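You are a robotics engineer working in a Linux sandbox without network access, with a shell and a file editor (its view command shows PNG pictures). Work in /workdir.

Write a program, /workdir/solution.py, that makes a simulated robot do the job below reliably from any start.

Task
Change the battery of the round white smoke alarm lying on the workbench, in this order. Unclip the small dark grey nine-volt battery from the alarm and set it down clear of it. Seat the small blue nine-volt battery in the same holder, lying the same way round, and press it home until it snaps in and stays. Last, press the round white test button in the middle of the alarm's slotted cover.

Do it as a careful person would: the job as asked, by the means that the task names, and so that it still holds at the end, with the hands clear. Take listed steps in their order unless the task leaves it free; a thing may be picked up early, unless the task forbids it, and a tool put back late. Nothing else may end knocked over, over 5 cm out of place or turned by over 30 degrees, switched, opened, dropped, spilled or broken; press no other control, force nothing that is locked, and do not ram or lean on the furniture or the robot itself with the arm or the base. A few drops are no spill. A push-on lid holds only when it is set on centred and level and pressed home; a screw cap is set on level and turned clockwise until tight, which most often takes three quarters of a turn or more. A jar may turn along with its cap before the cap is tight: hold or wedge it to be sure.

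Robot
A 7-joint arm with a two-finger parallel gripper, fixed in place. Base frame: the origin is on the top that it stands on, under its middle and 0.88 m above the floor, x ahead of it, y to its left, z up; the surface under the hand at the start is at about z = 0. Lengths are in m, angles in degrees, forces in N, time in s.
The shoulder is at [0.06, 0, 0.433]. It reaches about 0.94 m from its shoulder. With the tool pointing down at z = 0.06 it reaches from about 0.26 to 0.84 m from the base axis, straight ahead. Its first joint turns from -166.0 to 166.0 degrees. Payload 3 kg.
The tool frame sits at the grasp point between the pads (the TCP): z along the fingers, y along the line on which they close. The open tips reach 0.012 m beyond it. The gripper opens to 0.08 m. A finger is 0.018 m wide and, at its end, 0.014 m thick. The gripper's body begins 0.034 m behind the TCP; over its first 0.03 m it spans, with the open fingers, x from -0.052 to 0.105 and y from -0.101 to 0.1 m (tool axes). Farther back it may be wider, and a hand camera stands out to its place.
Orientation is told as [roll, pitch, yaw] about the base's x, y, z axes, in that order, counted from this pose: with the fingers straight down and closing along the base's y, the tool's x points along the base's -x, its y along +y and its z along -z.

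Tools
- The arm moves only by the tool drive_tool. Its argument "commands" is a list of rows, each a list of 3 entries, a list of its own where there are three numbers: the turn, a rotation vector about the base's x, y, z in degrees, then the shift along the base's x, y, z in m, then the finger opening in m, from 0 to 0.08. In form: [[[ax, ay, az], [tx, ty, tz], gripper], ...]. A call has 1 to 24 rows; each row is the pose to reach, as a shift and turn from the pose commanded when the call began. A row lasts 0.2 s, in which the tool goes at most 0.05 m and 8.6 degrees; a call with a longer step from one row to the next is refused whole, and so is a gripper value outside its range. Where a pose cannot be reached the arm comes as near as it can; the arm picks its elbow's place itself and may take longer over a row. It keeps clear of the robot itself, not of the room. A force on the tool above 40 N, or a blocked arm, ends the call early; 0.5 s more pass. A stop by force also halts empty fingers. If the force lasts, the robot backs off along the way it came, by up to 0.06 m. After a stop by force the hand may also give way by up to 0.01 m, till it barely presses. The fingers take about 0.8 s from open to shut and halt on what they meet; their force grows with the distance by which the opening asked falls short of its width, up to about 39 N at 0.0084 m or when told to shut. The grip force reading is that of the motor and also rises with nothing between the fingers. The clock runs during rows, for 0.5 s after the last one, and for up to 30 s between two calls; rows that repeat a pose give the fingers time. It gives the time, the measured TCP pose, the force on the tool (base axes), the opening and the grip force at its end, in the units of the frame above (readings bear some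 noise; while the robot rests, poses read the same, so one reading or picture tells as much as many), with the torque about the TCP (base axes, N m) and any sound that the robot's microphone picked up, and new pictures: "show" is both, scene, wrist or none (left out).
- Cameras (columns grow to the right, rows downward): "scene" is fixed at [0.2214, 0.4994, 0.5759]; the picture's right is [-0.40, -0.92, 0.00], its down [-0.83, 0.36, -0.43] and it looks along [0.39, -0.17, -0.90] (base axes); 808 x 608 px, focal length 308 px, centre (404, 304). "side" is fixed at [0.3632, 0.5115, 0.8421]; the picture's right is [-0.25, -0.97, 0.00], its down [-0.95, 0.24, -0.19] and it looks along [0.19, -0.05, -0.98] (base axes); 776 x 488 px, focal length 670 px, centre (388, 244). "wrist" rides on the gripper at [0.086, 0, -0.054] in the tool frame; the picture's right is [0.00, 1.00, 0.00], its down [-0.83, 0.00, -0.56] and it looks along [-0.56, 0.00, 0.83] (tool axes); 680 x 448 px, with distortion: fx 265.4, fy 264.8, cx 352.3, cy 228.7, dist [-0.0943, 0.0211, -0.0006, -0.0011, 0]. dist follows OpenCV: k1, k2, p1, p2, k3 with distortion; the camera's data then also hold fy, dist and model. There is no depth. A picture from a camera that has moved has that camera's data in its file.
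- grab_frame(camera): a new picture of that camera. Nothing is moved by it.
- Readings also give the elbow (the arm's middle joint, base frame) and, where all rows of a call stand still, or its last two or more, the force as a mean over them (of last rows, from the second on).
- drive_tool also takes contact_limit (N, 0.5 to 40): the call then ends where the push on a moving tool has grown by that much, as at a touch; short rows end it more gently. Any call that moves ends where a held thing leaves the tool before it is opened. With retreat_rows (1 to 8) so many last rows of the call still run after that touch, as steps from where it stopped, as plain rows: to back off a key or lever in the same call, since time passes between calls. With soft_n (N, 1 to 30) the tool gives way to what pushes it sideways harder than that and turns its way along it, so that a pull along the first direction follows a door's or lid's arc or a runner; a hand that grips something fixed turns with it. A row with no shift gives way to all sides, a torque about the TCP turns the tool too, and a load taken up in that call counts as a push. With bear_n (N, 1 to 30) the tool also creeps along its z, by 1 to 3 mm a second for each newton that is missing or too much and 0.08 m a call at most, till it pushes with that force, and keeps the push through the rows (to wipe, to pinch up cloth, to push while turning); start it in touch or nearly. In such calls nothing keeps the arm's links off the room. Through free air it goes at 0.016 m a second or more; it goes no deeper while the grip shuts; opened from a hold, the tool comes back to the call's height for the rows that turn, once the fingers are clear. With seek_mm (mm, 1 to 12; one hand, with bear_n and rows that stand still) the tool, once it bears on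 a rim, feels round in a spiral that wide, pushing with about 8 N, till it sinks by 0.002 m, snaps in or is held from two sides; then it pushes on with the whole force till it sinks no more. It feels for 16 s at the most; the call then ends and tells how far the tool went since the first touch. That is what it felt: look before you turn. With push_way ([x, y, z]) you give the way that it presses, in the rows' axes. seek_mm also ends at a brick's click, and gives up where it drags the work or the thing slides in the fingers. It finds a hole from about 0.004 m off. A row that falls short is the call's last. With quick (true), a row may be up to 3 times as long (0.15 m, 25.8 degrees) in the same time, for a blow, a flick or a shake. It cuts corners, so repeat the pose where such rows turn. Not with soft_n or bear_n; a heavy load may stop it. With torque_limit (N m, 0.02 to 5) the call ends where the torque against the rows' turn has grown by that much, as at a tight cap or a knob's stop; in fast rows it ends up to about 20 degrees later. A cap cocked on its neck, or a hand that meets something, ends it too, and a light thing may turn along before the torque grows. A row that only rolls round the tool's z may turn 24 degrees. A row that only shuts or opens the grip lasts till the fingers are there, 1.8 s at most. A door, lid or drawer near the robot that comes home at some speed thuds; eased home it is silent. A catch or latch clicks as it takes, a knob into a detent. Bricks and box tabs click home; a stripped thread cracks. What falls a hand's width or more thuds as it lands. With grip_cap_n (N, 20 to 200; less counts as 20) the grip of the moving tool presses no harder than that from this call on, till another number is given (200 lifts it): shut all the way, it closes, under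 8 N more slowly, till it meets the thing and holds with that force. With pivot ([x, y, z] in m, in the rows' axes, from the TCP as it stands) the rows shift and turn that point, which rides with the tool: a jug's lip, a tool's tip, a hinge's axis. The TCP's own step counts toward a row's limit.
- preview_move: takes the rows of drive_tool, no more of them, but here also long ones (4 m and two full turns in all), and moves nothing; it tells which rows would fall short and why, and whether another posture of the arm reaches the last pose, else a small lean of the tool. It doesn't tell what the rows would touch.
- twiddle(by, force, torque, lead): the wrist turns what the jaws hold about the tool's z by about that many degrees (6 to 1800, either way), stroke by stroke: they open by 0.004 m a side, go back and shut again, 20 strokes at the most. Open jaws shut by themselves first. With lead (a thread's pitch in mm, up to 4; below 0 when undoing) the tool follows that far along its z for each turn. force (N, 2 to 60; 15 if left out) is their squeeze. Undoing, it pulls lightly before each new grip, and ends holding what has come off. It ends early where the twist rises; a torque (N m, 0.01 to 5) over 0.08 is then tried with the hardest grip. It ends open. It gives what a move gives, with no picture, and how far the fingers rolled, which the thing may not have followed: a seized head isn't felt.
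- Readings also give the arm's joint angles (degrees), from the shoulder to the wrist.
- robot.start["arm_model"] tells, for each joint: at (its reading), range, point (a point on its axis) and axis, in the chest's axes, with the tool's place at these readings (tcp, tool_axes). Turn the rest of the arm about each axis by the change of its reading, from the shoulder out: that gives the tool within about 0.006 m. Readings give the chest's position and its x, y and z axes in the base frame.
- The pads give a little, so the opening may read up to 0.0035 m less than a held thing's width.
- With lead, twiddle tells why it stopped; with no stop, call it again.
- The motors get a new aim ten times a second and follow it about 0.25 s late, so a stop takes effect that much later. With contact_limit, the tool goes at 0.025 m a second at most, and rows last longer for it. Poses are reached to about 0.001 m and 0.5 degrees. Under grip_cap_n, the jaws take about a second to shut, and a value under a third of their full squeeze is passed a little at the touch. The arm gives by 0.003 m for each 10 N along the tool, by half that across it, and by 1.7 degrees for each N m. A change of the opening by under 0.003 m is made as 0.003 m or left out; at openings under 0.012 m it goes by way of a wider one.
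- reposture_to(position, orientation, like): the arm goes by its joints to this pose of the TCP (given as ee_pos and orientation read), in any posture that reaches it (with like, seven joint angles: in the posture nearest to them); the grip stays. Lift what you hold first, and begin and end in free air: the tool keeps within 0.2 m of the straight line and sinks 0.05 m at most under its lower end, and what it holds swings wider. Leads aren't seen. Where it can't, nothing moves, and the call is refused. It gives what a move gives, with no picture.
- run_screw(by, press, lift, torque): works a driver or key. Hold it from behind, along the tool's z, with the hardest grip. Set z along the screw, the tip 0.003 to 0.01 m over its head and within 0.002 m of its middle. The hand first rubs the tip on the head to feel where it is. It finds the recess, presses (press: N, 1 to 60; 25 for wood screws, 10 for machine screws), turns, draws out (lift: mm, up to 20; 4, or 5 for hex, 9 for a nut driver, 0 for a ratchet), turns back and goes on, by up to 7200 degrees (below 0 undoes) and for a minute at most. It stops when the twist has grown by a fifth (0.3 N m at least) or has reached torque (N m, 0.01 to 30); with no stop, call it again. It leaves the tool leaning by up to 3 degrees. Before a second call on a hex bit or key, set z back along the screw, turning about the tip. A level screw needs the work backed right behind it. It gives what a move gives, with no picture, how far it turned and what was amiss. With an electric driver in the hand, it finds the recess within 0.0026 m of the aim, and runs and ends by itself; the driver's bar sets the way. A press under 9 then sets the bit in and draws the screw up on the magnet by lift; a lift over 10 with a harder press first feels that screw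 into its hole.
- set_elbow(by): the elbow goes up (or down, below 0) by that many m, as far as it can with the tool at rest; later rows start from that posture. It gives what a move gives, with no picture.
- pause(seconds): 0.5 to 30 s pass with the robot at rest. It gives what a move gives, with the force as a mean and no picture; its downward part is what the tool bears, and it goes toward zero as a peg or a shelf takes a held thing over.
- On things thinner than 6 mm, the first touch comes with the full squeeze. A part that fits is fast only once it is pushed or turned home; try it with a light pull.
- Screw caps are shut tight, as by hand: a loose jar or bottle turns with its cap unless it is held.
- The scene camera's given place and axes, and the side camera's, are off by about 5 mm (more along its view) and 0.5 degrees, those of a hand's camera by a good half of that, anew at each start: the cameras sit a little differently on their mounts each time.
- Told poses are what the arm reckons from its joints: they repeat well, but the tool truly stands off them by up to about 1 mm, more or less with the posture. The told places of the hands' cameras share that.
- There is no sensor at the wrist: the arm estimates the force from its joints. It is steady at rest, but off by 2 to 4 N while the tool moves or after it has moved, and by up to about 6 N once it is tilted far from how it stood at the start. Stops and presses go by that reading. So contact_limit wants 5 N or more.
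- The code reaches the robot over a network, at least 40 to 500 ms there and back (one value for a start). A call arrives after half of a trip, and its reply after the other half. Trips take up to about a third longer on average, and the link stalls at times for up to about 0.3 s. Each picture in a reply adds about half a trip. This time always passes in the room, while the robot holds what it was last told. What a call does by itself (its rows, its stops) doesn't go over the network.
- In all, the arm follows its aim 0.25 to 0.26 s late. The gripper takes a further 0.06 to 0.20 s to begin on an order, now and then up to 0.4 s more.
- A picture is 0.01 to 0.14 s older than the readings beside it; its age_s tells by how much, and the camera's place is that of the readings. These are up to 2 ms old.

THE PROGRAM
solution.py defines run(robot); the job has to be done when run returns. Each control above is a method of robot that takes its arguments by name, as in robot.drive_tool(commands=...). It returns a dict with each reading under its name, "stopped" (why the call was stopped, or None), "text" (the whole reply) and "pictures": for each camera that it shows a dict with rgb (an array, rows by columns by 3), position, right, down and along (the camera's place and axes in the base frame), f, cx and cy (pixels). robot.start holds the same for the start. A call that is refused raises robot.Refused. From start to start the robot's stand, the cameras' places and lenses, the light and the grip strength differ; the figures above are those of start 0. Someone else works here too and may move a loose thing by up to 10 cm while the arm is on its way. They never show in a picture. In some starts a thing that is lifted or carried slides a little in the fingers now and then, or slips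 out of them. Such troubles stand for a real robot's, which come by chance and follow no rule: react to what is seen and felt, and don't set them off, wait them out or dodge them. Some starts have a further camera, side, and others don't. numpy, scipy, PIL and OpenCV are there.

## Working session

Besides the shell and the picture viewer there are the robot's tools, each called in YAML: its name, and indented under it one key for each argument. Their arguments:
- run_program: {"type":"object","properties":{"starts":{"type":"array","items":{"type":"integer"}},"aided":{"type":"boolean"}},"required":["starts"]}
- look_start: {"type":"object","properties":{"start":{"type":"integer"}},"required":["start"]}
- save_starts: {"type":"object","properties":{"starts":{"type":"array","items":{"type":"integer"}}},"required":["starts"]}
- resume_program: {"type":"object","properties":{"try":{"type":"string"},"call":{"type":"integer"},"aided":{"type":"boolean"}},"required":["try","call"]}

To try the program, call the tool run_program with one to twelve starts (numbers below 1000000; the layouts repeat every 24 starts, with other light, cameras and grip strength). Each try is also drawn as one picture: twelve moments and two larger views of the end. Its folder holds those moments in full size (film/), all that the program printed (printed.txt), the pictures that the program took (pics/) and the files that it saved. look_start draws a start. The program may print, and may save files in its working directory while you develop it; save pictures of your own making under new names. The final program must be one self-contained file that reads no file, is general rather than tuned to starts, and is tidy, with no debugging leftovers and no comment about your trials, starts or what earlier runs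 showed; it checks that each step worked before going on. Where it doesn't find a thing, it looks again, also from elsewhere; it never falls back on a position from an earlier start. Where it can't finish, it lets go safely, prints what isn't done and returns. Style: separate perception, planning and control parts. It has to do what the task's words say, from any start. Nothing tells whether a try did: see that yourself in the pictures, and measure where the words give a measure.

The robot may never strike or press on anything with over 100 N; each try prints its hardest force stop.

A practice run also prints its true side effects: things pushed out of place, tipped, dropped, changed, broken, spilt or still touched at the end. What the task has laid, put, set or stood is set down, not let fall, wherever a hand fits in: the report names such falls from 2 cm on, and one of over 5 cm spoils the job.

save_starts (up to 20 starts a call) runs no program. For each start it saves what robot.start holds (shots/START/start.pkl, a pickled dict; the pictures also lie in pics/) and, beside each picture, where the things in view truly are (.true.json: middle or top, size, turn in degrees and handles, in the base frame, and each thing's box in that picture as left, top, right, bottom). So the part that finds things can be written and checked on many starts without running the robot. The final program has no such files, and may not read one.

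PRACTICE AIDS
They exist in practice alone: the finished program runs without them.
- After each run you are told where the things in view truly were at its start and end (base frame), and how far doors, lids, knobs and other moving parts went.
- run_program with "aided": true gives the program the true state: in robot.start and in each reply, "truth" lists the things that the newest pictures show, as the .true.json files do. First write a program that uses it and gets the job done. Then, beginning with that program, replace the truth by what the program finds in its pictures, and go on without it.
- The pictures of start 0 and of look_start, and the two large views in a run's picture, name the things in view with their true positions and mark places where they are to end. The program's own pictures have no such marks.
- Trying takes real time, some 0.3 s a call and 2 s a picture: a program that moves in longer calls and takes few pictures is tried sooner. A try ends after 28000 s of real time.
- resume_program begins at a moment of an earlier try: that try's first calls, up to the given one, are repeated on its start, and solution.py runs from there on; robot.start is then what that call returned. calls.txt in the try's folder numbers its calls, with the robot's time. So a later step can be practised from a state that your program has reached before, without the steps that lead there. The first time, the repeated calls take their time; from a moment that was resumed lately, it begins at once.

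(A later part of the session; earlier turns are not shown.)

View /workdir/runs/020_start6/film.png

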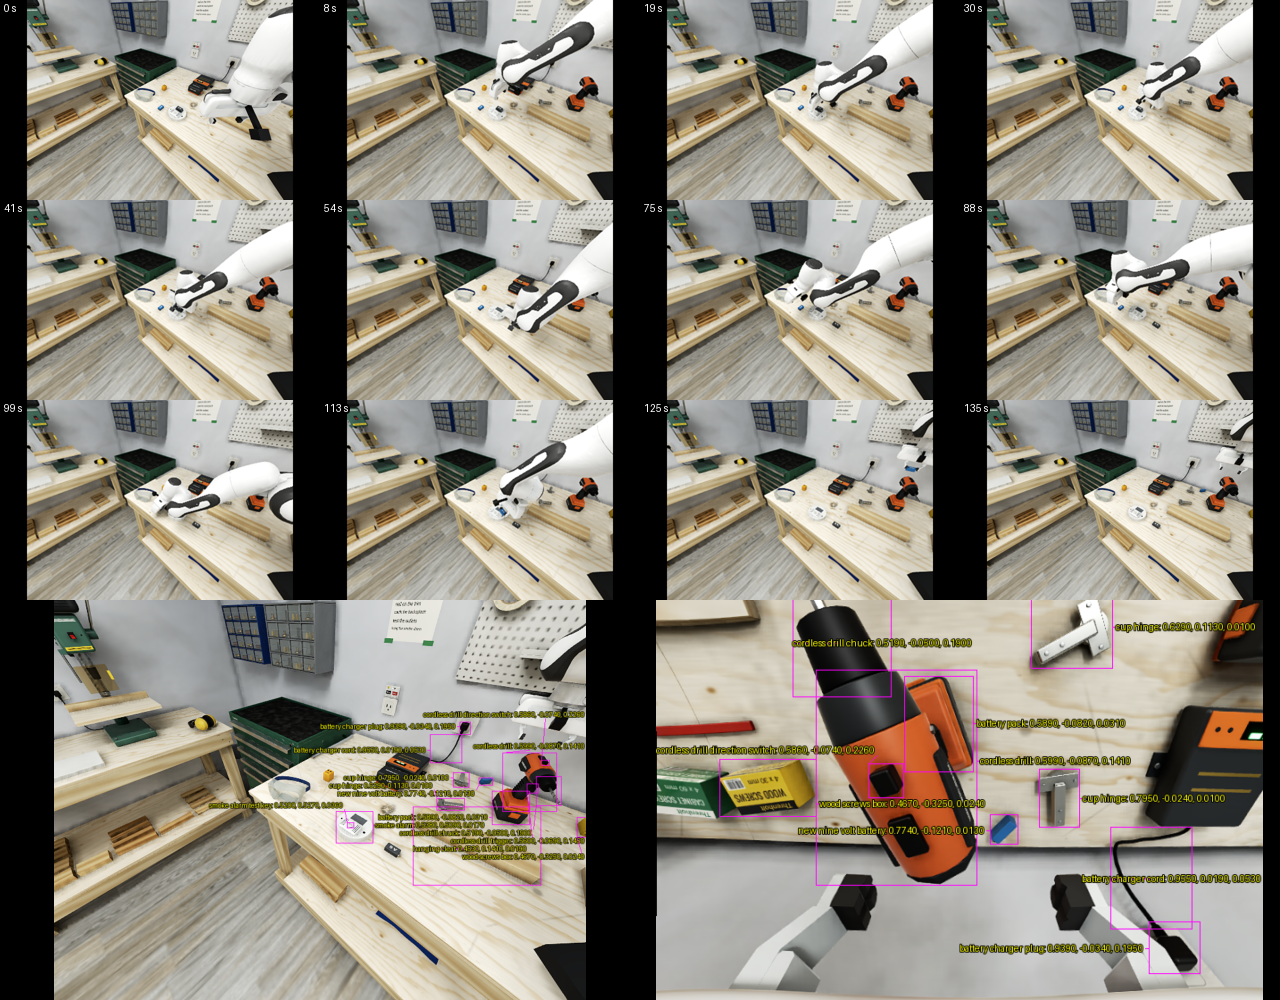

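```bash
cd /workdir && wc -l src/* && cat src/1_geometry.py && cat src/3_planning.py
```

```text
  191 src/1_geometry.py
  485 src/2_perception.py
  243 src/3_planning.py
  109 src/4_control.py
  301 src/5_job.py
 1329 total
"""Change the nine-volt battery of a smoke alarm and press its test button.

The alarm lies loose and is lighter than its clip is strong, so the old battery is levered
out: the fingertips bear on the alarm's plate and the hand rocks over their edge. The new one
is laid on the holder, checked by camera, and pressed home with the shut fingers.

Lengths are in m, angles in degrees, forces in N.
"""
import copy
import itertools
import math
import re
from dataclasses import dataclass

import cv2
import numpy as np
from scipy import ndimage
from scipy.optimize import least_squares
from scipy.spatial.transform import Rotation


# ======================================================================================
# Geometry
# ======================================================================================

class Pose:
    """A rigid frame, given by its origin and by its axes as the columns of a matrix."""

    def __init__(self, position=(0.0, 0.0, 0.0), axes=np.eye(3)):
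        self.position = np.array(position, float)
        self.axes = np.array(axes, float)

    @classmethod
    def of(cls, position=(0.0, 0.0, 0.0), yaw=0.0, pitch=0.0, roll=0.0):
        return cls(position, Rotation.from_euler("xyz", [roll, pitch, yaw], degrees=True).as_matrix())

    def __matmul__(self, other):
        return Pose(self.apply(other.position), self.axes @ other.axes)

    def inverse(self):
        return Pose(-self.position @ self.axes, self.axes.T)

    def apply(self, points):
        return np.asarray(points, float) @ self.axes.T + self.position

    def shifted(self, shift):
        return Pose(self.position + shift, self.axes)

    def raised(self, height):
        return self.shifted([0.0, 0.0, height])

    def at_height(self, z):
        return self.raised(z - self.position[2])

    def laid_flat(self):
        return Pose.of([*self.position[:2], 0.0], self.yaw)

    def nudged(self, step):
        """The frame after a shift step[:3] and a turn step[3:], both in its own axes."""
        return self @ Pose(step[:3], Rotation.from_rotvec(step[3:], degrees=True).as_matrix())

    @property
    def angles(self):
        """Roll, pitch and yaw."""
        (xx, _, _), (yx, _, _), (zx, zy, zz) = self.axes
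        return np.degrees([np.arctan2(zy, zz), np.arctan2(-zx, np.hypot(zy, zz)), np.arctan2(yx, xx)])

    @property
    def yaw(self):
        return self.angles[2]

    @property
    def tilt(self):
        return np.degrees(np.arccos(np.clip(self.axes[2, 2], -1.0, 1.0)))


@dataclass
class Box:
    pose: Pose
    half: np.ndarray

    def hides(self, eye, points, margin):
        """Which points lie behind the box, grown by a margin, as seen from the eye."""
        local = self.pose.inverse()
        start = local.apply(eye)
        rays = local.apply(points) - start + 1e-12
        near, far = (-self.half - margin - start) / rays, (self.half + margin - start) / rays
        enter = np.minimum(near, far).max(axis=-1)
        leave = np.maximum(near, far).min(axis=-1)
        return (enter < leave) & (enter < 1.0) & (leave > 0.0)


def first(pair):
    return pair[0]


def first_found(attempts):
    return next(filter(None, attempts), None)


def wrap(angle):
    return (angle + 180.0) % 360.0 - 180.0


def unit(vectors):
    return vectors / (np.linalg.norm(vectors, axis=-1, keepdims=True) + 1e-12)


def heading(angle):
    return np.array([np.cos(np.radians(angle)), np.sin(np.radians(angle)), 0.0])


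def bearing(point):
    return np.degrees(np.arctan2(point[1], point[0]))


def level_distance(a, b):
    return np.linalg.norm((np.asarray(a) - np.asarray(b))[..., :2], axis=-1)


def angle_between(a, b):
    return np.degrees(Rotation.from_matrix(a.axes.T @ b.axes).magnitude())


def corners(half):
    return np.array(list(itertools.product((-1, 1), repeat=3))) * half


def rectangle(x, y, half_x, half_y, z):
    return np.array([[x + i * half_x, y + j * half_y, z] for i, j in ((-1, -1), (1, -1), (1, 1), (-1, 1))])


def circle(x, y, radius, z, count=24):
    return np.array([[x, y, z] + radius * heading(a) for a in np.arange(count) * 360.0 / count])


# The hand's frame sits at the grasp point: y along the closing line, z up along the fingers,
# the camera on the side of -x.
TIP_REACH = 0.012
FINGER_HALF_WIDTH = 0.009
FINGER_THICKNESS = 0.014
HAND_UNDERSIDE, HAND_HALF = Pose([-0.0265, 0.0, 0.034]), (0.08, 0.1)

# A battery's frame sits in its middle: x toward the terminals, z out of the printed face.
BATTERY_HALF = np.array([0.0225, 0.013, 0.0085])
BATTERY_ROUNDING = 0.002
RESTS = [Pose(), Pose.of(roll=90.0), Pose.of(pitch=90.0)]
PROPPED = [Pose.of(**{name: angle}) for name in ("pitch", "roll") for angle in (45.0, -45.0)]

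# The alarm's frame sits on the bench under its middle: x along the holder, y from cover to holder.
ALARM_RADIUS = 0.064
PLATE_TOP = 0.023
COVER_TOP = 0.034
BUTTON_TOP, BUTTON_RADIUS = 0.038, 0.011
HOLDER_Y = 0.026
COVER_Y = -0.026
COVER = Box(Pose([0.0, COVER_Y, (PLATE_TOP + COVER_TOP) / 2]),
            np.array([0.036, 0.024, (COVER_TOP - PLATE_TOP) / 2]))
SEAT = Pose([0.0, HOLDER_Y, PLATE_TOP + BATTERY_HALF[2]])
BUTTON = np.array([0.0, COVER_Y, BUTTON_TOP])


def finger_boxes(hand, gap):
    """Each finger as its tip and the arm that flares out from it to the hand's body."""
    boxes = []
    for side in (-1, 1):
        tip = Pose([0.0, side * (gap + FINGER_THICKNESS) / 2, -0.002])
        arm = Pose.of([0.0, side * (gap / 2 + 0.022), 0.021], roll=-side * 32.0)
        boxes.append(Box(hand @ tip, np.array([FINGER_HALF_WIDTH, FINGER_THICKNESS / 2, 0.010])))
        boxes.append(Box(hand @ arm, np.array([0.011, 0.008, 0.020])))
    return boxes


def alarm_boxes(alarm):
    """Boxes that fill most of the alarm's plate and cover."""
    inset = np.array([0.002, 0.002, 0.002])
    plate = np.array([0.92 * ALARM_RADIUS, 0.38 * ALARM_RADIUS, PLATE_TOP / 2])
    boxes = [Box(alarm @ Pose.of([0.0, 0.0, PLATE_TOP / 2], yaw), plate - inset) for yaw in range(0, 180, 45)]
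    return boxes + [Box(alarm @ COVER.pose, COVER.half - inset)]


def lowest(battery):
    return battery.position[2] - abs(battery.axes[2]) @ BATTERY_HALF


def at_rest(battery, floor=0.0):
    """The battery lying on a level floor, on the face that now looks most nearly down."""
    axis = np.argmax(abs(battery.axes[2]))
    up = battery.axes[:, axis] * np.sign(battery.axes[2, axis])
    turn = Rotation.from_rotvec(unit(np.cross(up, [0.0, 0.0, 1.0])) * np.arccos(min(up[2], 1.0)))
    return Pose([*battery.position[:2], floor + BATTERY_HALF[axis]], turn.as_matrix() @ battery.axes)
# ======================================================================================
# Planning
# ======================================================================================

SHOULDER = np.array([0.06, 0.0, 0.433])
UPPER_ARM, FOREARM, FOREARM_KINK = 0.3266, 0.3928, 12.1
WRIST_HEIGHT, WRIST_OFFSET = 0.207, 0.088
ARM_SPAN = 0.711
LEAST_BEND = -30.0
SWING_MIDDLE, SWING_LIMIT = 45.0, 157.0
TURN_PER_ROW = 8.0
SAFE_HEIGHT, SURVEY_HEIGHT, HOP_HEIGHT, CLOSE_HEIGHT, CARRY_HEIGHT = 0.29, 0.18, 0.1, 0.09, 0.045
FINGER_PLAY = 0.008
CLAW_OPENING = 2 * (BATTERY_HALF[0] + FINGER_PLAY)
TIP_CLEARANCE = 0.0025
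LEAST_OVERLAP = 0.008
GRIP_LEANS = (0.0, 10.0, -10.0, 16.0, 20.0, 24.0, 28.0, 32.0, -16.0, -22.0, 36.0, 40.0)
GRIP_SKEWS = (0.0, 12.0, -12.0, 24.0, -24.0, 36.0, -36.0, 45.0)
TIPPING_LEANS = (48.0, -25.0)


def azimuth(place):
    return bearing(place - SHOULDER)


def wrist_to_shoulder(hand):
    up = hand.axes[:, 2]
    way = SHOULDER - hand.apply([0.0, 0.0, WRIST_HEIGHT])
    return way - WRIST_OFFSET * unit(way - (way @ up) * up)


def stretch(hand):
    return np.linalg.norm(wrist_to_shoulder(hand))


def bend(hand):
    """The angle from the hand's axis to the forearm's, toward the shoulder."""
    span = stretch(hand)
    to_elbow = np.arccos(np.clip((FOREARM ** 2 + span ** 2 - UPPER_ARM ** 2) / (2 * FOREARM * span), -1.0, 1.0))
    return np.degrees(np.arccos(unit(wrist_to_shoulder(hand)) @ hand.axes[:, 2]) - to_elbow) - FOREARM_KINK


def swing(hand):
    """How far the arm's last joint stands from the middle of its range."""
    return wrap(hand.yaw - azimuth(hand.position) - SWING_MIDDLE)


def reachable(hand):
    return stretch(hand) < ARM_SPAN and bend(hand) > LEAST_BEND and abs(swing(hand)) < SWING_LIMIT


def drawn_into_reach(hand):
    """The pose, brought as much nearer to the robot as the arm needs."""
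    inward = -0.005 * heading(azimuth(hand.position))
    while stretch(hand) > ARM_SPAN and level_distance(hand.position, SHOULDER) > 0.3:
        hand = hand.shifted(inward)
    return hand


def viewpoint(place, height, turn=0.0):
    """A pose of the hand above a place; without a turn, its camera looks away from the robot."""
    return drawn_into_reach(Pose.of([*place[:2], height], azimuth(place) + turn))


def lookouts():
    return [viewpoint(SHOULDER + distance * heading(angle), SAFE_HEIGHT)
            for distance in (0.55, 0.35) for angle in (30.0, 65.0, 0.0, -35.0, -70.0)]


def path(start, goal, pace):
    """Poses along a straight line, a row apart, turning the way that the last joint allows."""
    shift, turn = goal.position - start.position, wrap(goal.angles - start.angles)
    turn[2] = swing(goal) - swing(start) + wrap(azimuth(goal.position) - azimuth(start.position))
    count = max(1, math.ceil(np.linalg.norm(shift) / pace), math.ceil(np.linalg.norm(turn) / TURN_PER_ROW))
    return [Pose.of(start.position + part * shift, *(start.angles + part * turn)[::-1])
            for part in np.arange(1, count + 1) / count]


@dataclass
class Bench:
    """What the hand has to keep clear of."""
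    alarm: Pose
    batteries: list

    def relief(self, points, margin=0.003):
        """The height of the bench, or of what lies on it, under each point."""
        height = np.where(level_distance(points, self.alarm.position) < ALARM_RADIUS + margin, PLATE_TOP, 0.0)
        boxes = [Box(self.alarm @ COVER.pose, COVER.half)] + [Box(pose, BATTERY_HALF) for pose in self.batteries]
        for box in boxes:
            over = box.hides(box.pose.raised(10.0).position, points * [1.0, 1.0, 0.0], margin)
            height[over] = np.maximum(height[over], box.pose.apply(corners(box.half))[:, 2].max())
        return np.maximum(height, BUTTON_TOP * (level_distance(points, self.alarm.apply(BUTTON)) < BUTTON_RADIUS + margin))

    def headroom(self, hand, opening):
        """How much lower the hand could go before it touched something."""
        lattice = corners(1.0)[None] * np.array([[[1.0, 1.0, 1.0]], [[0.0, 1.0, 1.0]], [[1.0, 1.0, 0.0]]])
        points = [box.pose.apply(lattice * box.half) for box in finger_boxes(hand, opening)]
        points.append(plane_grid(hand @ HAND_UNDERSIDE, HAND_HALF, 0.005))
        points = np.concatenate([part.reshape(-1, 3) for part in points])
        return np.min(points[:, 2] - self.relief(points))

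    def admits(self, hand, opening):
        return reachable(hand) and self.headroom(hand, opening) > 0.001


@dataclass
class Grip:
    """Where the hand takes a battery, across which of its axes, and how the battery then sits in it."""
    hand: Pose
    axis: int
    opening: float
    held: Pose


@dataclass
class Move:
    """A grip, and the hand's pose at which the battery is let go again."""
    grip: Grip
    release: Pose
    onto_seat: bool = False

    @property
    def battery(self):
        return self.release @ self.grip.held


def grips(battery, bench, skew=0.0):
    """The ways in which the hand can take a battery; deep and upright ones first."""
    found = []
    for lean, axis, turn in itertools.product(GRIP_LEANS, range(3), (90.0, -90.0)):
        if abs(battery.axes[2, axis]) > 0.7:
            continue
        hand = Pose.of(battery.position, bearing(battery.axes[:, axis]) + turn + skew, lean)
        up = hand.axes[:, 2]
        tips = hand.position[2] - TIP_REACH * up[2] - FINGER_HALF_WIDTH * np.linalg.norm(up[:2])
        hand = hand.shifted(up / up[2] * max(0.0, lowest(battery) + TIP_CLEARANCE - tips))
        opening = 2 * (abs(battery.axes.T @ hand.axes[:, 1]) @ BATTERY_HALF + FINGER_PLAY)
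        lift = max(0.0, TIP_CLEARANCE - bench.headroom(hand, opening))
        hand = hand.raised(lift)
        overlap = 2 * battery.position[2] - lowest(battery) - hand.position[2] + TIP_REACH * up[2]
        if overlap > LEAST_OVERLAP and reachable(hand):
            found.append((round(lift / 0.002), Grip(hand, axis, opening, hand.inverse() @ battery)))
    return [grip for _, grip in sorted(found, key=first)]


def any_grips(battery, bench):
    """The most nearly square grips that the arm can get to."""
    return first_found(grips(battery, bench, skew) for skew in GRIP_SKEWS) or []


def plan_seating(battery, seat, bench):
    """A move that takes a battery lying print up by its ends and lays it on the seat; or None."""
    if battery.tilt > 4.0:
        return None
    moves = (Move(grip, seat @ grip.held.inverse(), True) for grip in grips(battery, bench) if grip.axis == 0)
    return next((move for move in moves if bench.admits(move.release, move.grip.opening)), None)


def moves_to_bench(grip, spots, turns, lean, bench):
    """Moves that end on one of the spots, with the hand at a lean and at one of the turns from straight ahead."""
    for spot, turn in itertools.product(spots, turns):
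        hand = Pose.of(yaw=grip.hand.yaw if turn is None else azimuth(spot) + turn, pitch=lean)
        battery = hand @ grip.held
        move = Move(grip, hand.shifted([*(spot - battery.position)[:2], -lowest(battery)]))
        if bench.admits(move.release, grip.opening):
            yield move


def plan_tipping(battery, spots, bench):
    """A move that leans a battery so far that it tips onto its next face, print more nearly up; or None."""
    upward = np.argmax(abs(battery.axes[2]))
    if abs(battery.axes[2, upward]) < 0.99:
        return None
    for grip, lean in itertools.product(grips(battery, bench), TIPPING_LEANS):
        balance = np.degrees(np.arctan2(BATTERY_HALF[3 - upward - grip.axis], BATTERY_HALF[upward]))
        tipped = at_rest(Pose.of(pitch=lean) @ grip.held)
        if abs(lean - grip.hand.angles[1]) > balance + 12.0 and tipped.axes[2, 2] > battery.axes[2, 2] + 0.5:
            move = next(moves_to_bench(grip, spots, (90.0, 60.0, 120.0), lean, bench), None)
            if move:
                return move
    return None


def plan_setting_down(options, spots, bench, suits=lambda battery: True):
    """A move, with one of the given grips, that stands a battery as it is on a spot that suits; or None."""
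    moves = (move for grip in options[:3]
             for move in moves_to_bench(grip, spots, (None, 90.0, 0.0), grip.hand.angles[1], bench))
    return next((move for move in moves if suits(at_rest(move.battery))), None)


def plan_toward_seat(battery, seat, spots, bench):
    """The next move for the new battery: onto the seat, onto a better face, or to where either can be done."""
    def progress(pose):
        return plan_seating(pose, seat, bench) or plan_tipping(pose, spots, bench)

    return progress(battery) or plan_setting_down(any_grips(battery, bench), spots, bench, progress)


def carrying_route(start, move):
    """Up, across, round and into the lean of the release, so low that a battery that slips has little way to fall."""
    height = max(hand.position[2] + CARRY_HEIGHT - lowest(hand @ move.grip.held) for hand in (start, move.release))
    height = max(height, start.position[2] + 0.006)
    above = move.release.at_height(height)
    upright = drawn_into_reach(Pose.of(above.position, above.yaw))
    return [start.at_height(height), Pose.of(upright.position, start.yaw), upright, above]


def claw_pose(alarm):
    """The hand over the holder, closing along it, with its camera on the side of the cover."""
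    return alarm @ Pose.of([0.0, HOLDER_Y, PLATE_TOP + TIP_REACH], 90.0)


def claw_grip(alarm):
    hand = claw_pose(alarm).raised(TIP_CLEARANCE)
    return Grip(hand, 0, CLAW_OPENING, hand.inverse() @ alarm @ SEAT)


def fills_holder(battery, seat):
    """Whether a battery lies in the holder or so near to it that the claw takes it."""
    return level_distance(battery.position, seat.position) < 0.005 and abs(battery.axes[:, 0] @ seat.axes[:, 0]) > 0.98


def rocked(hand, angle):
    """The hand after it has rocked toward its camera's side over the edge of its fingertips."""
    edge = Pose([-FINGER_HALF_WIDTH, 0.0, -TIP_REACH])
    return hand @ edge @ Pose.of(pitch=-angle) @ edge.inverse()


def free_spots(views, bench):
    """Places on the bench to which the way leads clear of the test button; bare and handy ones first."""
    alarm = bench.alarm
    grid = plane_grid(alarm, 0.4, 0.005)
    mess = np.min([clutter(view, grid, alarm) for view in views], axis=0)
    spots = []
    for angle, distance in itertools.product(range(0, 190, 10), (0.15, 0.18, 0.21, 0.24, 0.27)):
        spot = alarm.apply(distance * heading(angle))
        apart = level_distance(grid, spot)
        mess_near = mess[apart < 0.055].mean()
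        crowded = any(level_distance(spot, battery.position) < 0.1 for battery in bench.batteries)
        if mess_near < 0.5 and not crowded and stretch(Pose(spot)) < ARM_SPAN - 0.02:
            detour = distance + level_distance(spot, SHOULDER)
            spots.append((mess_near + 0.5 * mess[apart < 0.11].mean() + 2.0 * distance + detour, spot))
    return [spot for _, spot in sorted(spots, key=first)]
```

```bash
cd /workdir && cat src/4_control.py
```

```text
# ======================================================================================
# Control
# ======================================================================================

OPEN, SHUT = 0.08, 0.0
FAST, STEADY, SLOW, CREEP = 0.04, 0.02, 0.006, 0.002
ROWS_PER_CALL = 20
TOUCH, BUMP = 5.0, 8.0


class Trouble(Exception):
    """Something that keeps a step from being done."""


class Arm:
    """The robot's arm, gripper, microphone and cameras."""

    def __init__(self, robot):
        self.robot = robot
        self.reading = robot.start
        self.opening = OPEN
        self.mount = np.zeros(6)
        self.sounds = []

    @property
    def pose(self):
        return Pose.of(self.reading["ee_pos"], *self.reading["orientation"][::-1])

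    @property
    def gap(self):
        return self.reading["finger_gap"]

    @property
    def push(self):
        return self.reading["force"][2]

    @property
    def holding(self):
        return self.opening == SHUT and self.gap > 0.01

    @property
    def load(self):
        """Boxes round what the fingers hold."""
        return [Box(self.pose @ Pose([0.0, 0.0, -0.009]), np.array([0.017, self.gap / 2, 0.014]))] if self.holding else []

    def drive(self, start, poses, **options):
        """One call whose rows lead from the start through the poses; True if it ran to its end."""
        rows = [[Rotation.from_matrix(pose.axes @ start.axes.T).as_rotvec(degrees=True).tolist(),
                 (pose.position - start.position).tolist(), float(self.opening)] for pose in poses]
        self.reading = self.robot.drive_tool(commands=rows, **options)
        self.sounds += re.findall(r"\w+", str(self.reading.get("heard", "")))
        if "left the tool" in str(self.reading["stopped"]):
            self.fingers(OPEN)
            return False
        return not self.reading["stopped"]

    def move(self, goal, pace=FAST, **options):
        """Go in a straight line; True unless something stopped the hand on the way."""
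        poses = [self.pose] + path(self.pose, goal, pace)
        return all(self.drive(poses[i], poses[i + 1:i + 1 + ROWS_PER_CALL], **options)
                   for i in range(0, len(poses) - 1, ROWS_PER_CALL))

    def is_at(self, goal):
        return np.linalg.norm(goal.position - self.pose.position) < 0.002 and abs(wrap(goal.angles - self.pose.angles)).max() < 2.0

    def carry(self, route):
        """Follow a route with something in the hand; False as soon as that is lost."""
        for goal in route:
            arrived = self.is_at(goal) or self.move(goal, STEADY)
            if not self.holding:
                return False
            if not arrived:
                raise Trouble("the hand met something on its way")
        return True

    def rise(self, height, pace=STEADY):
        return self.pose.position[2] > height - 0.002 or self.move(self.pose.at_height(height), pace)

    def hop(self, goal, height=HOP_HEIGHT):
        """Go up, across and down to a pose; higher if it is far off."""
        if level_distance(goal.position, self.pose.position) > 0.25:
            height = SAFE_HEIGHT
        if level_distance(goal.position, self.pose.position) > 0.02 or abs(wrap(goal.yaw - self.pose.yaw)) > 10.0:
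            height = max(height, goal.position[2], self.pose.position[2])
            if not (self.rise(height, FAST) and self.move(drawn_into_reach(goal.at_height(height)))):
                raise Trouble("the hand met something on its way")
        if not (self.is_at(goal) or self.move(goal, STEADY)):
            raise Trouble("the hand met something on its way")

    def touch(self, depth):
        """Go down by so much at the most; True if the hand met something."""
        return not self.move(self.pose.raised(-depth), CREEP, contact_limit=TOUCH)

    def fingers(self, opening):
        if opening != self.opening:
            self.opening = min(opening, OPEN)
            self.drive(self.pose, [self.pose] * 2)

    def look(self):
        self.drive(self.pose, [self.pose], show="wrist")
        return View(self.reading["pictures"]["wrist"], self.pose, self.gap, self.mount)

    def look_around(self):
        """The pictures of all the cameras that the robot has."""
        views = [self.look()]
        for name in self.robot.start["pictures"]:
            if name != "wrist":
                views.append(View(self.robot.grab_frame(camera=name)["pictures"][name]))
        return views
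```

```bash
cd /workdir && cat src/5_job.py
```

```text
# ======================================================================================
# The job
# ======================================================================================

OLD, NEW = False, True
TRIES = 5
CLEAR_OF_ALARM = ALARM_RADIUS + 0.055
SEAT_SLACK, SEAT_SKEW = 0.002, 4.0
FIRM_PRESS, BUTTON_FORCE, SNAP_FORCE, LEVER_FORCE = 8.0, 16.0, 32.0, 30.0


class Job:
    """The steps of the job, and what is known of where things lie."""

    def __init__(self, robot):
        self.arm = Arm(robot)
        self.alarm = None
        self.seat_in_alarm = SEAT
        self.loose = {OLD: None, NEW: None}
        self.bench_views = []

    @property
    def seat(self):
        return self.alarm @ self.seat_in_alarm

    def bench(self, apart_from):
        return Bench(self.alarm, [pose for kind, pose in self.loose.items() if pose and kind != apart_from])

    # Looking

    def look_from(self, hand):
        self.arm.hop(hand)
        return self.arm.look()

    def search_alarm(self):
        """Follow up what the cameras show, from one lookout after the other, until the alarm is under the hand."""
        for lookout in [self.arm.pose] + lookouts():
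            self.arm.hop(lookout, SAFE_HEIGHT)
            for place in alarm_leads(self.arm.look_around()):
                self.arm.hop(viewpoint(place, SAFE_HEIGHT), SAFE_HEIGHT)
                score, lead = spot_alarm(self.arm.look())
                print("lead", score)
                if score < LEAST_LIKENESS:
                    continue
                sighting = find_alarm(self.look_from(viewpoint(lead.position, SURVEY_HEIGHT)), freedom=UNSURE)
                if sighting:
                    self.alarm = sighting.pose.laid_flat()
                    return sighting
        raise Trouble("the alarm is not to be seen")

    def view_alarm(self, offset):
        """Find the alarm and view it from several sides, which also tells how the hand's camera sits.

        Gives the views, or None if they do not agree.
        """
        sightings = [self.search_alarm()]
        for turn, height in ((90.0, SURVEY_HEIGHT), (0.0, CLOSE_HEIGHT), (-90.0, SURVEY_HEIGHT)):
            view = self.look_from(viewpoint(self.alarm.position, height, turn + offset))
            sightings.append(find_alarm(view, self.alarm, freedom=UNSURE) or find_alarm(view, freedom=UNSURE))
            calibration = sightings[-1] and calibrate(sightings)
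            if not calibration:
                return None
            self.arm.mount, self.alarm = calibration
        print("calibrated", np.round(self.arm.mount * [1e3, 1e3, 1e3, 1, 1, 1], 2))
        return [sighting.matches[0].view.mounted(self.arm.mount) for sighting in sightings]

    def survey(self):
        """Measure where the alarm lies, which way round its battery is, and where the new one lies."""
        views = first_found(map(self.view_alarm, (0.0, 15.0, -15.0, 30.0, -30.0)))
        if not views:
            raise Trouble("the alarm's place cannot be measured")
        self.bench_views = views
        self.seat_in_alarm = max((SEAT, SEAT @ Pose.of(yaw=180.0)),
                                 key=lambda seat: sum(label_likeness(view, self.alarm @ seat) for view in views))
        self.loose[NEW] = find_battery(views, NEW, self.alarm, self.alarm.position)

    def hover(self, above):
        """Bring the hand to the pose that a function gives for the alarm, as the alarm is seen from there."""
        for _ in range(TRIES):
            goal = above(self.alarm)
            view = self.look_from(drawn_into_reach(goal))
            sighting = find_alarm(view, self.alarm, self.arm.load) or find_alarm(view, None, self.arm.load)
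            if not sighting:
                self.search_alarm()
                continue
            self.alarm = sighting.pose
            if level_distance(above(self.alarm).position, goal.position) < 0.008:
                return view
        raise Trouble("the alarm cannot be made out from close by")

    def hover_over_holder(self):
        return self.hover(lambda alarm: claw_pose(alarm).raised(0.04))

    def search_battery(self, kind):
        """Look for a loose battery from several sides: under the hand, then at the alarm and round it."""
        self.arm.fingers(OPEN)
        places = [self.arm.pose.position, self.alarm.position]
        places += [self.alarm.apply(0.16 * heading(angle)) for angle in range(0, 360, 90)]
        for place in places:
            views = [self.look_from(viewpoint(place, 0.14, turn)) for turn in (-90.0, 0.0, 90.0, 180.0)]
            sighting = first_found(find_alarm(view, guess) for guess in (self.alarm, None) for view in views)
            self.alarm = sighting.pose if sighting else self.alarm
            self.loose[kind] = find_battery(views, kind, self.alarm, place)
            if self.loose[kind]:
                return self.loose[kind]
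        raise Trouble(f"the {'new' if kind == NEW else 'old'} battery is not to be seen")

    # Handling

    def take(self, kind, plan):
        """Grip a loose battery for the move that a function plans for it, and give that move."""
        arm = self.arm
        for _ in range(2 * TRIES):
            battery = self.loose[kind] or self.search_battery(kind)
            move = plan(battery)
            print("plan", kind, battery.position, battery.angles, move and (move.grip.axis, move.grip.hand.position, move.grip.hand.angles, move.release.position, move.release.angles, move.onto_seat))
            if not move:
                raise Trouble("a battery lies where the hand cannot take it")
            arm.fingers(move.grip.opening)
            seen = self.loose[kind] = track_battery([self.look_from(move.grip.hand.raised(0.045))], kind, battery, self.alarm)
            if not seen or level_distance(seen.position, battery.position) > 0.004 or angle_between(seen, battery) > 6.0:
                continue
            move.grip.hand = seen @ move.grip.held.inverse()
            arm.move(move.grip.hand.raised(0.025), STEADY)
            if arm.move(move.grip.hand, SLOW, contact_limit=BUMP):
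                arm.fingers(SHUT)
                if 2 * BATTERY_HALF[move.grip.axis] - 0.004 < arm.gap < move.grip.opening - FINGER_PLAY:
                    self.loose[kind] = None
                    return move
            self.let_go()
        raise Trouble("a battery cannot be gripped")

    def let_go(self):
        if self.arm.opening == SHUT:
            self.arm.fingers(self.arm.gap + 2 * FINGER_PLAY)
        self.arm.move(self.arm.pose.raised(0.04), STEADY)

    def set_down(self, kind, move):
        """Carry the held battery to the bench and lower it until it bears; False if it left the hand before."""
        arm = self.arm
        route = carrying_route(arm.pose, move) + [move.release.raised(0.02)]
        arrived = arm.carry(route) and arm.touch(0.032) and arm.holding
        self.let_go()
        if arrived:
            self.loose[kind] = track_battery([arm.look()], kind, at_rest(move.battery), self.alarm)
        return arrived

    def unclip(self):
        """Lever the old battery out of its clip; True if it has come free and is in the hand."""
        arm = self.arm
        arm.fingers(CLAW_OPENING)
        self.hover_over_holder()
        self.loose[OLD] = None
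        claw = claw_pose(self.alarm)
        arm.sounds.clear()
        arm.move(claw.raised(0.022), STEADY)
        if not arm.move(claw.raised(0.006), SLOW, contact_limit=BUMP):
            return False
        arm.fingers(SHUT)
        if abs(arm.gap - 2 * BATTERY_HALF[0]) > 0.004:
            return False
        arm.fingers(2 * BATTERY_HALF[0] + 0.004)
        arm.touch(0.011)
        arm.fingers(SHUT)
        upright = arm.pose
        strokes = [upright.raised(0.004)] + [rocked(upright, angle) for angle in range(0, 19, 3)]
        for start, end in zip(strokes, strokes[1:]):
            if arm.sounds[-1:] == ["pop"] or arm.push > LEVER_FORCE or not arm.drive(start, [end] * 2):
                break
        return self.lifts_free() and arm.holding

    def lifts_free(self):
        """Lift the battery a little over the holder; False if the alarm comes along, which is then put back."""
        arm = self.arm
        arm.move(arm.pose.raised(0.012), SLOW)
        sighting = find_alarm(arm.look(), self.alarm, arm.load, LOOSE)
        print("after lifting", arm.sounds, sighting and (sighting.pose.apply(SEAT.position) - SEAT.position * [0, 0, 1], sighting.pose.tilt))
        if sighting and sighting.pose.apply(SEAT.position)[2] < SEAT.position[2] + 0.003:
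            self.alarm = sighting.pose.laid_flat()
            return True
        if arm.holding:
            arm.touch(0.014)
        return False

    def aim_at_seat(self, move):
        """Bring the new battery just over the seat, aiming by sight; False if it left the hand."""
        arm, held = self.arm, move.grip.held
        if not arm.carry(carrying_route(arm.pose, move)):
            return False
        for height in (CARRY_HEIGHT - PLATE_TOP, 0.008):
            view = self.hover(lambda alarm: (alarm @ self.seat_in_alarm @ held.inverse()).raised(height))
            if not arm.holding:
                return False
            battery = find_held_battery(view, arm.pose @ held)
            print("held", battery and (arm.pose.inverse() @ battery).position - held.position, battery and battery.angles)
            if battery and self.bench(NEW).admits(self.seat @ battery.inverse() @ arm.pose, move.grip.opening):
                held = arm.pose.inverse() @ battery
        arm.move((self.seat @ held.inverse()).raised(0.005), SLOW, contact_limit=BUMP)
        return arm.holding

    def lay_in_holder(self, move):
        """Lower the new battery onto the holder until it bears, and let go; False if it left the hand before."""
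        laid = self.aim_at_seat(move) and self.arm.touch(0.012) and self.arm.holding
        self.let_go()
        return laid

    def press(self, spot, sound, most):
        """Press on a spot with the shut fingers, harder and harder; True if the sound came."""
        arm = self.arm
        hand = Pose.of(spot, claw_pose(self.alarm).yaw).raised(TIP_REACH)
        arm.fingers(SHUT)
        for height in (arm.pose.position[2] - hand.position[2], 0.01, 0.003):
            if not arm.move(hand.raised(height), SLOW):
                raise Trouble("the hand met something on its way")
        arm.sounds.clear()
        rest = arm.push
        for _ in range(16):
            enough = arm.push - rest > (FIRM_PRESS if sound in arm.sounds else most)
            missed = arm.pose.position[2] < hand.position[2] - 0.005
            if enough or missed or not arm.drive(arm.pose, [hand.at_height(arm.pose.position[2] - 0.002)] * 2):
                break
        arm.move(arm.pose.raised(0.035), SLOW)
        arm.fingers(OPEN)
        return sound in arm.sounds

    def lies_on_seat(self):
        """Look whether the new battery lies square on the holder, the right way round."""
        battery = self.loose[NEW] = track_battery([self.hover_over_holder()], NEW, self.seat, self.alarm)
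        print("on seat", battery and (self.seat.inverse() @ battery).position, battery and angle_between(battery, self.seat))
        return (bool(battery) and level_distance(battery.position, self.seat.position) < SEAT_SLACK
                and angle_between(battery, self.seat) < SEAT_SKEW)

    # Steps

    def remove_old(self):
        def plan(options):
            bench = self.bench(OLD)
            return plan_setting_down(options, free_spots(self.bench_views, bench), bench)

        battery = self.seat
        for _ in range(2 * TRIES):
            if fills_holder(battery, self.seat):
                move = self.unclip() and plan([claw_grip(self.alarm)])
                if move is None:
                    raise Trouble("there is no free place for the old battery")
            else:
                move = self.take(OLD, lambda battery: plan(any_grips(battery, self.bench(OLD))))
            placed = move and self.set_down(OLD, move)
            if not move:
                self.let_go()
            battery = self.loose[OLD] or self.search_battery(OLD)
            if placed and level_distance(battery.position, self.alarm.position) > CLEAR_OF_ALARM:
                return
        raise Trouble("the old battery does not come clear of the alarm")

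    def seat_new(self):
        def plan(battery):
            bench = self.bench(NEW)
            return plan_toward_seat(battery, self.seat, free_spots(self.bench_views, bench), bench)

        for _ in range(3 * TRIES):
            move = self.take(NEW, plan)
            if fills_holder(move.grip.hand @ move.grip.held, self.seat) and not self.lifts_free():
                self.let_go()
                if self.lies_on_seat():
                    return
            elif not move.onto_seat:
                self.set_down(NEW, move)
            elif self.lay_in_holder(move) and self.lies_on_seat():
                snapped = self.press(self.loose[NEW].apply([0.0, 0.0, BATTERY_HALF[2]]), "snap", SNAP_FORCE)
                if self.lies_on_seat() and snapped:
                    return
        raise Trouble("the new battery does not snap in")

    def test_alarm(self):
        for _ in range(TRIES):
            self.hover_over_holder()
            clicked = self.press(self.alarm.apply(BUTTON), "click", BUTTON_FORCE)
            if clicked and lamp_is_lit(self.hover_over_holder(), self.alarm):
                return
        raise Trouble("the alarm does not answer its test button")

    def withdraw(self):
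        if self.arm.holding:
            self.arm.touch(self.arm.pose.position[2])
            self.let_go()
        self.arm.rise(SURVEY_HEIGHT)
        self.arm.fingers(OPEN)


def run(robot):
    job = Job(robot)
    steps = [("finding the alarm", job.survey), ("taking the old battery out", job.remove_old),
             ("seating the new battery", job.seat_new), ("pressing the test button", job.test_alarm)]
    try:
        while steps:
            steps[0][1]()
            steps.pop(0)
    except (Trouble, robot.Refused) as trouble:
        print(f"Stopped because {trouble}. Not done: {', '.join(name for name, _ in steps)}.")
    job.withdraw()
```

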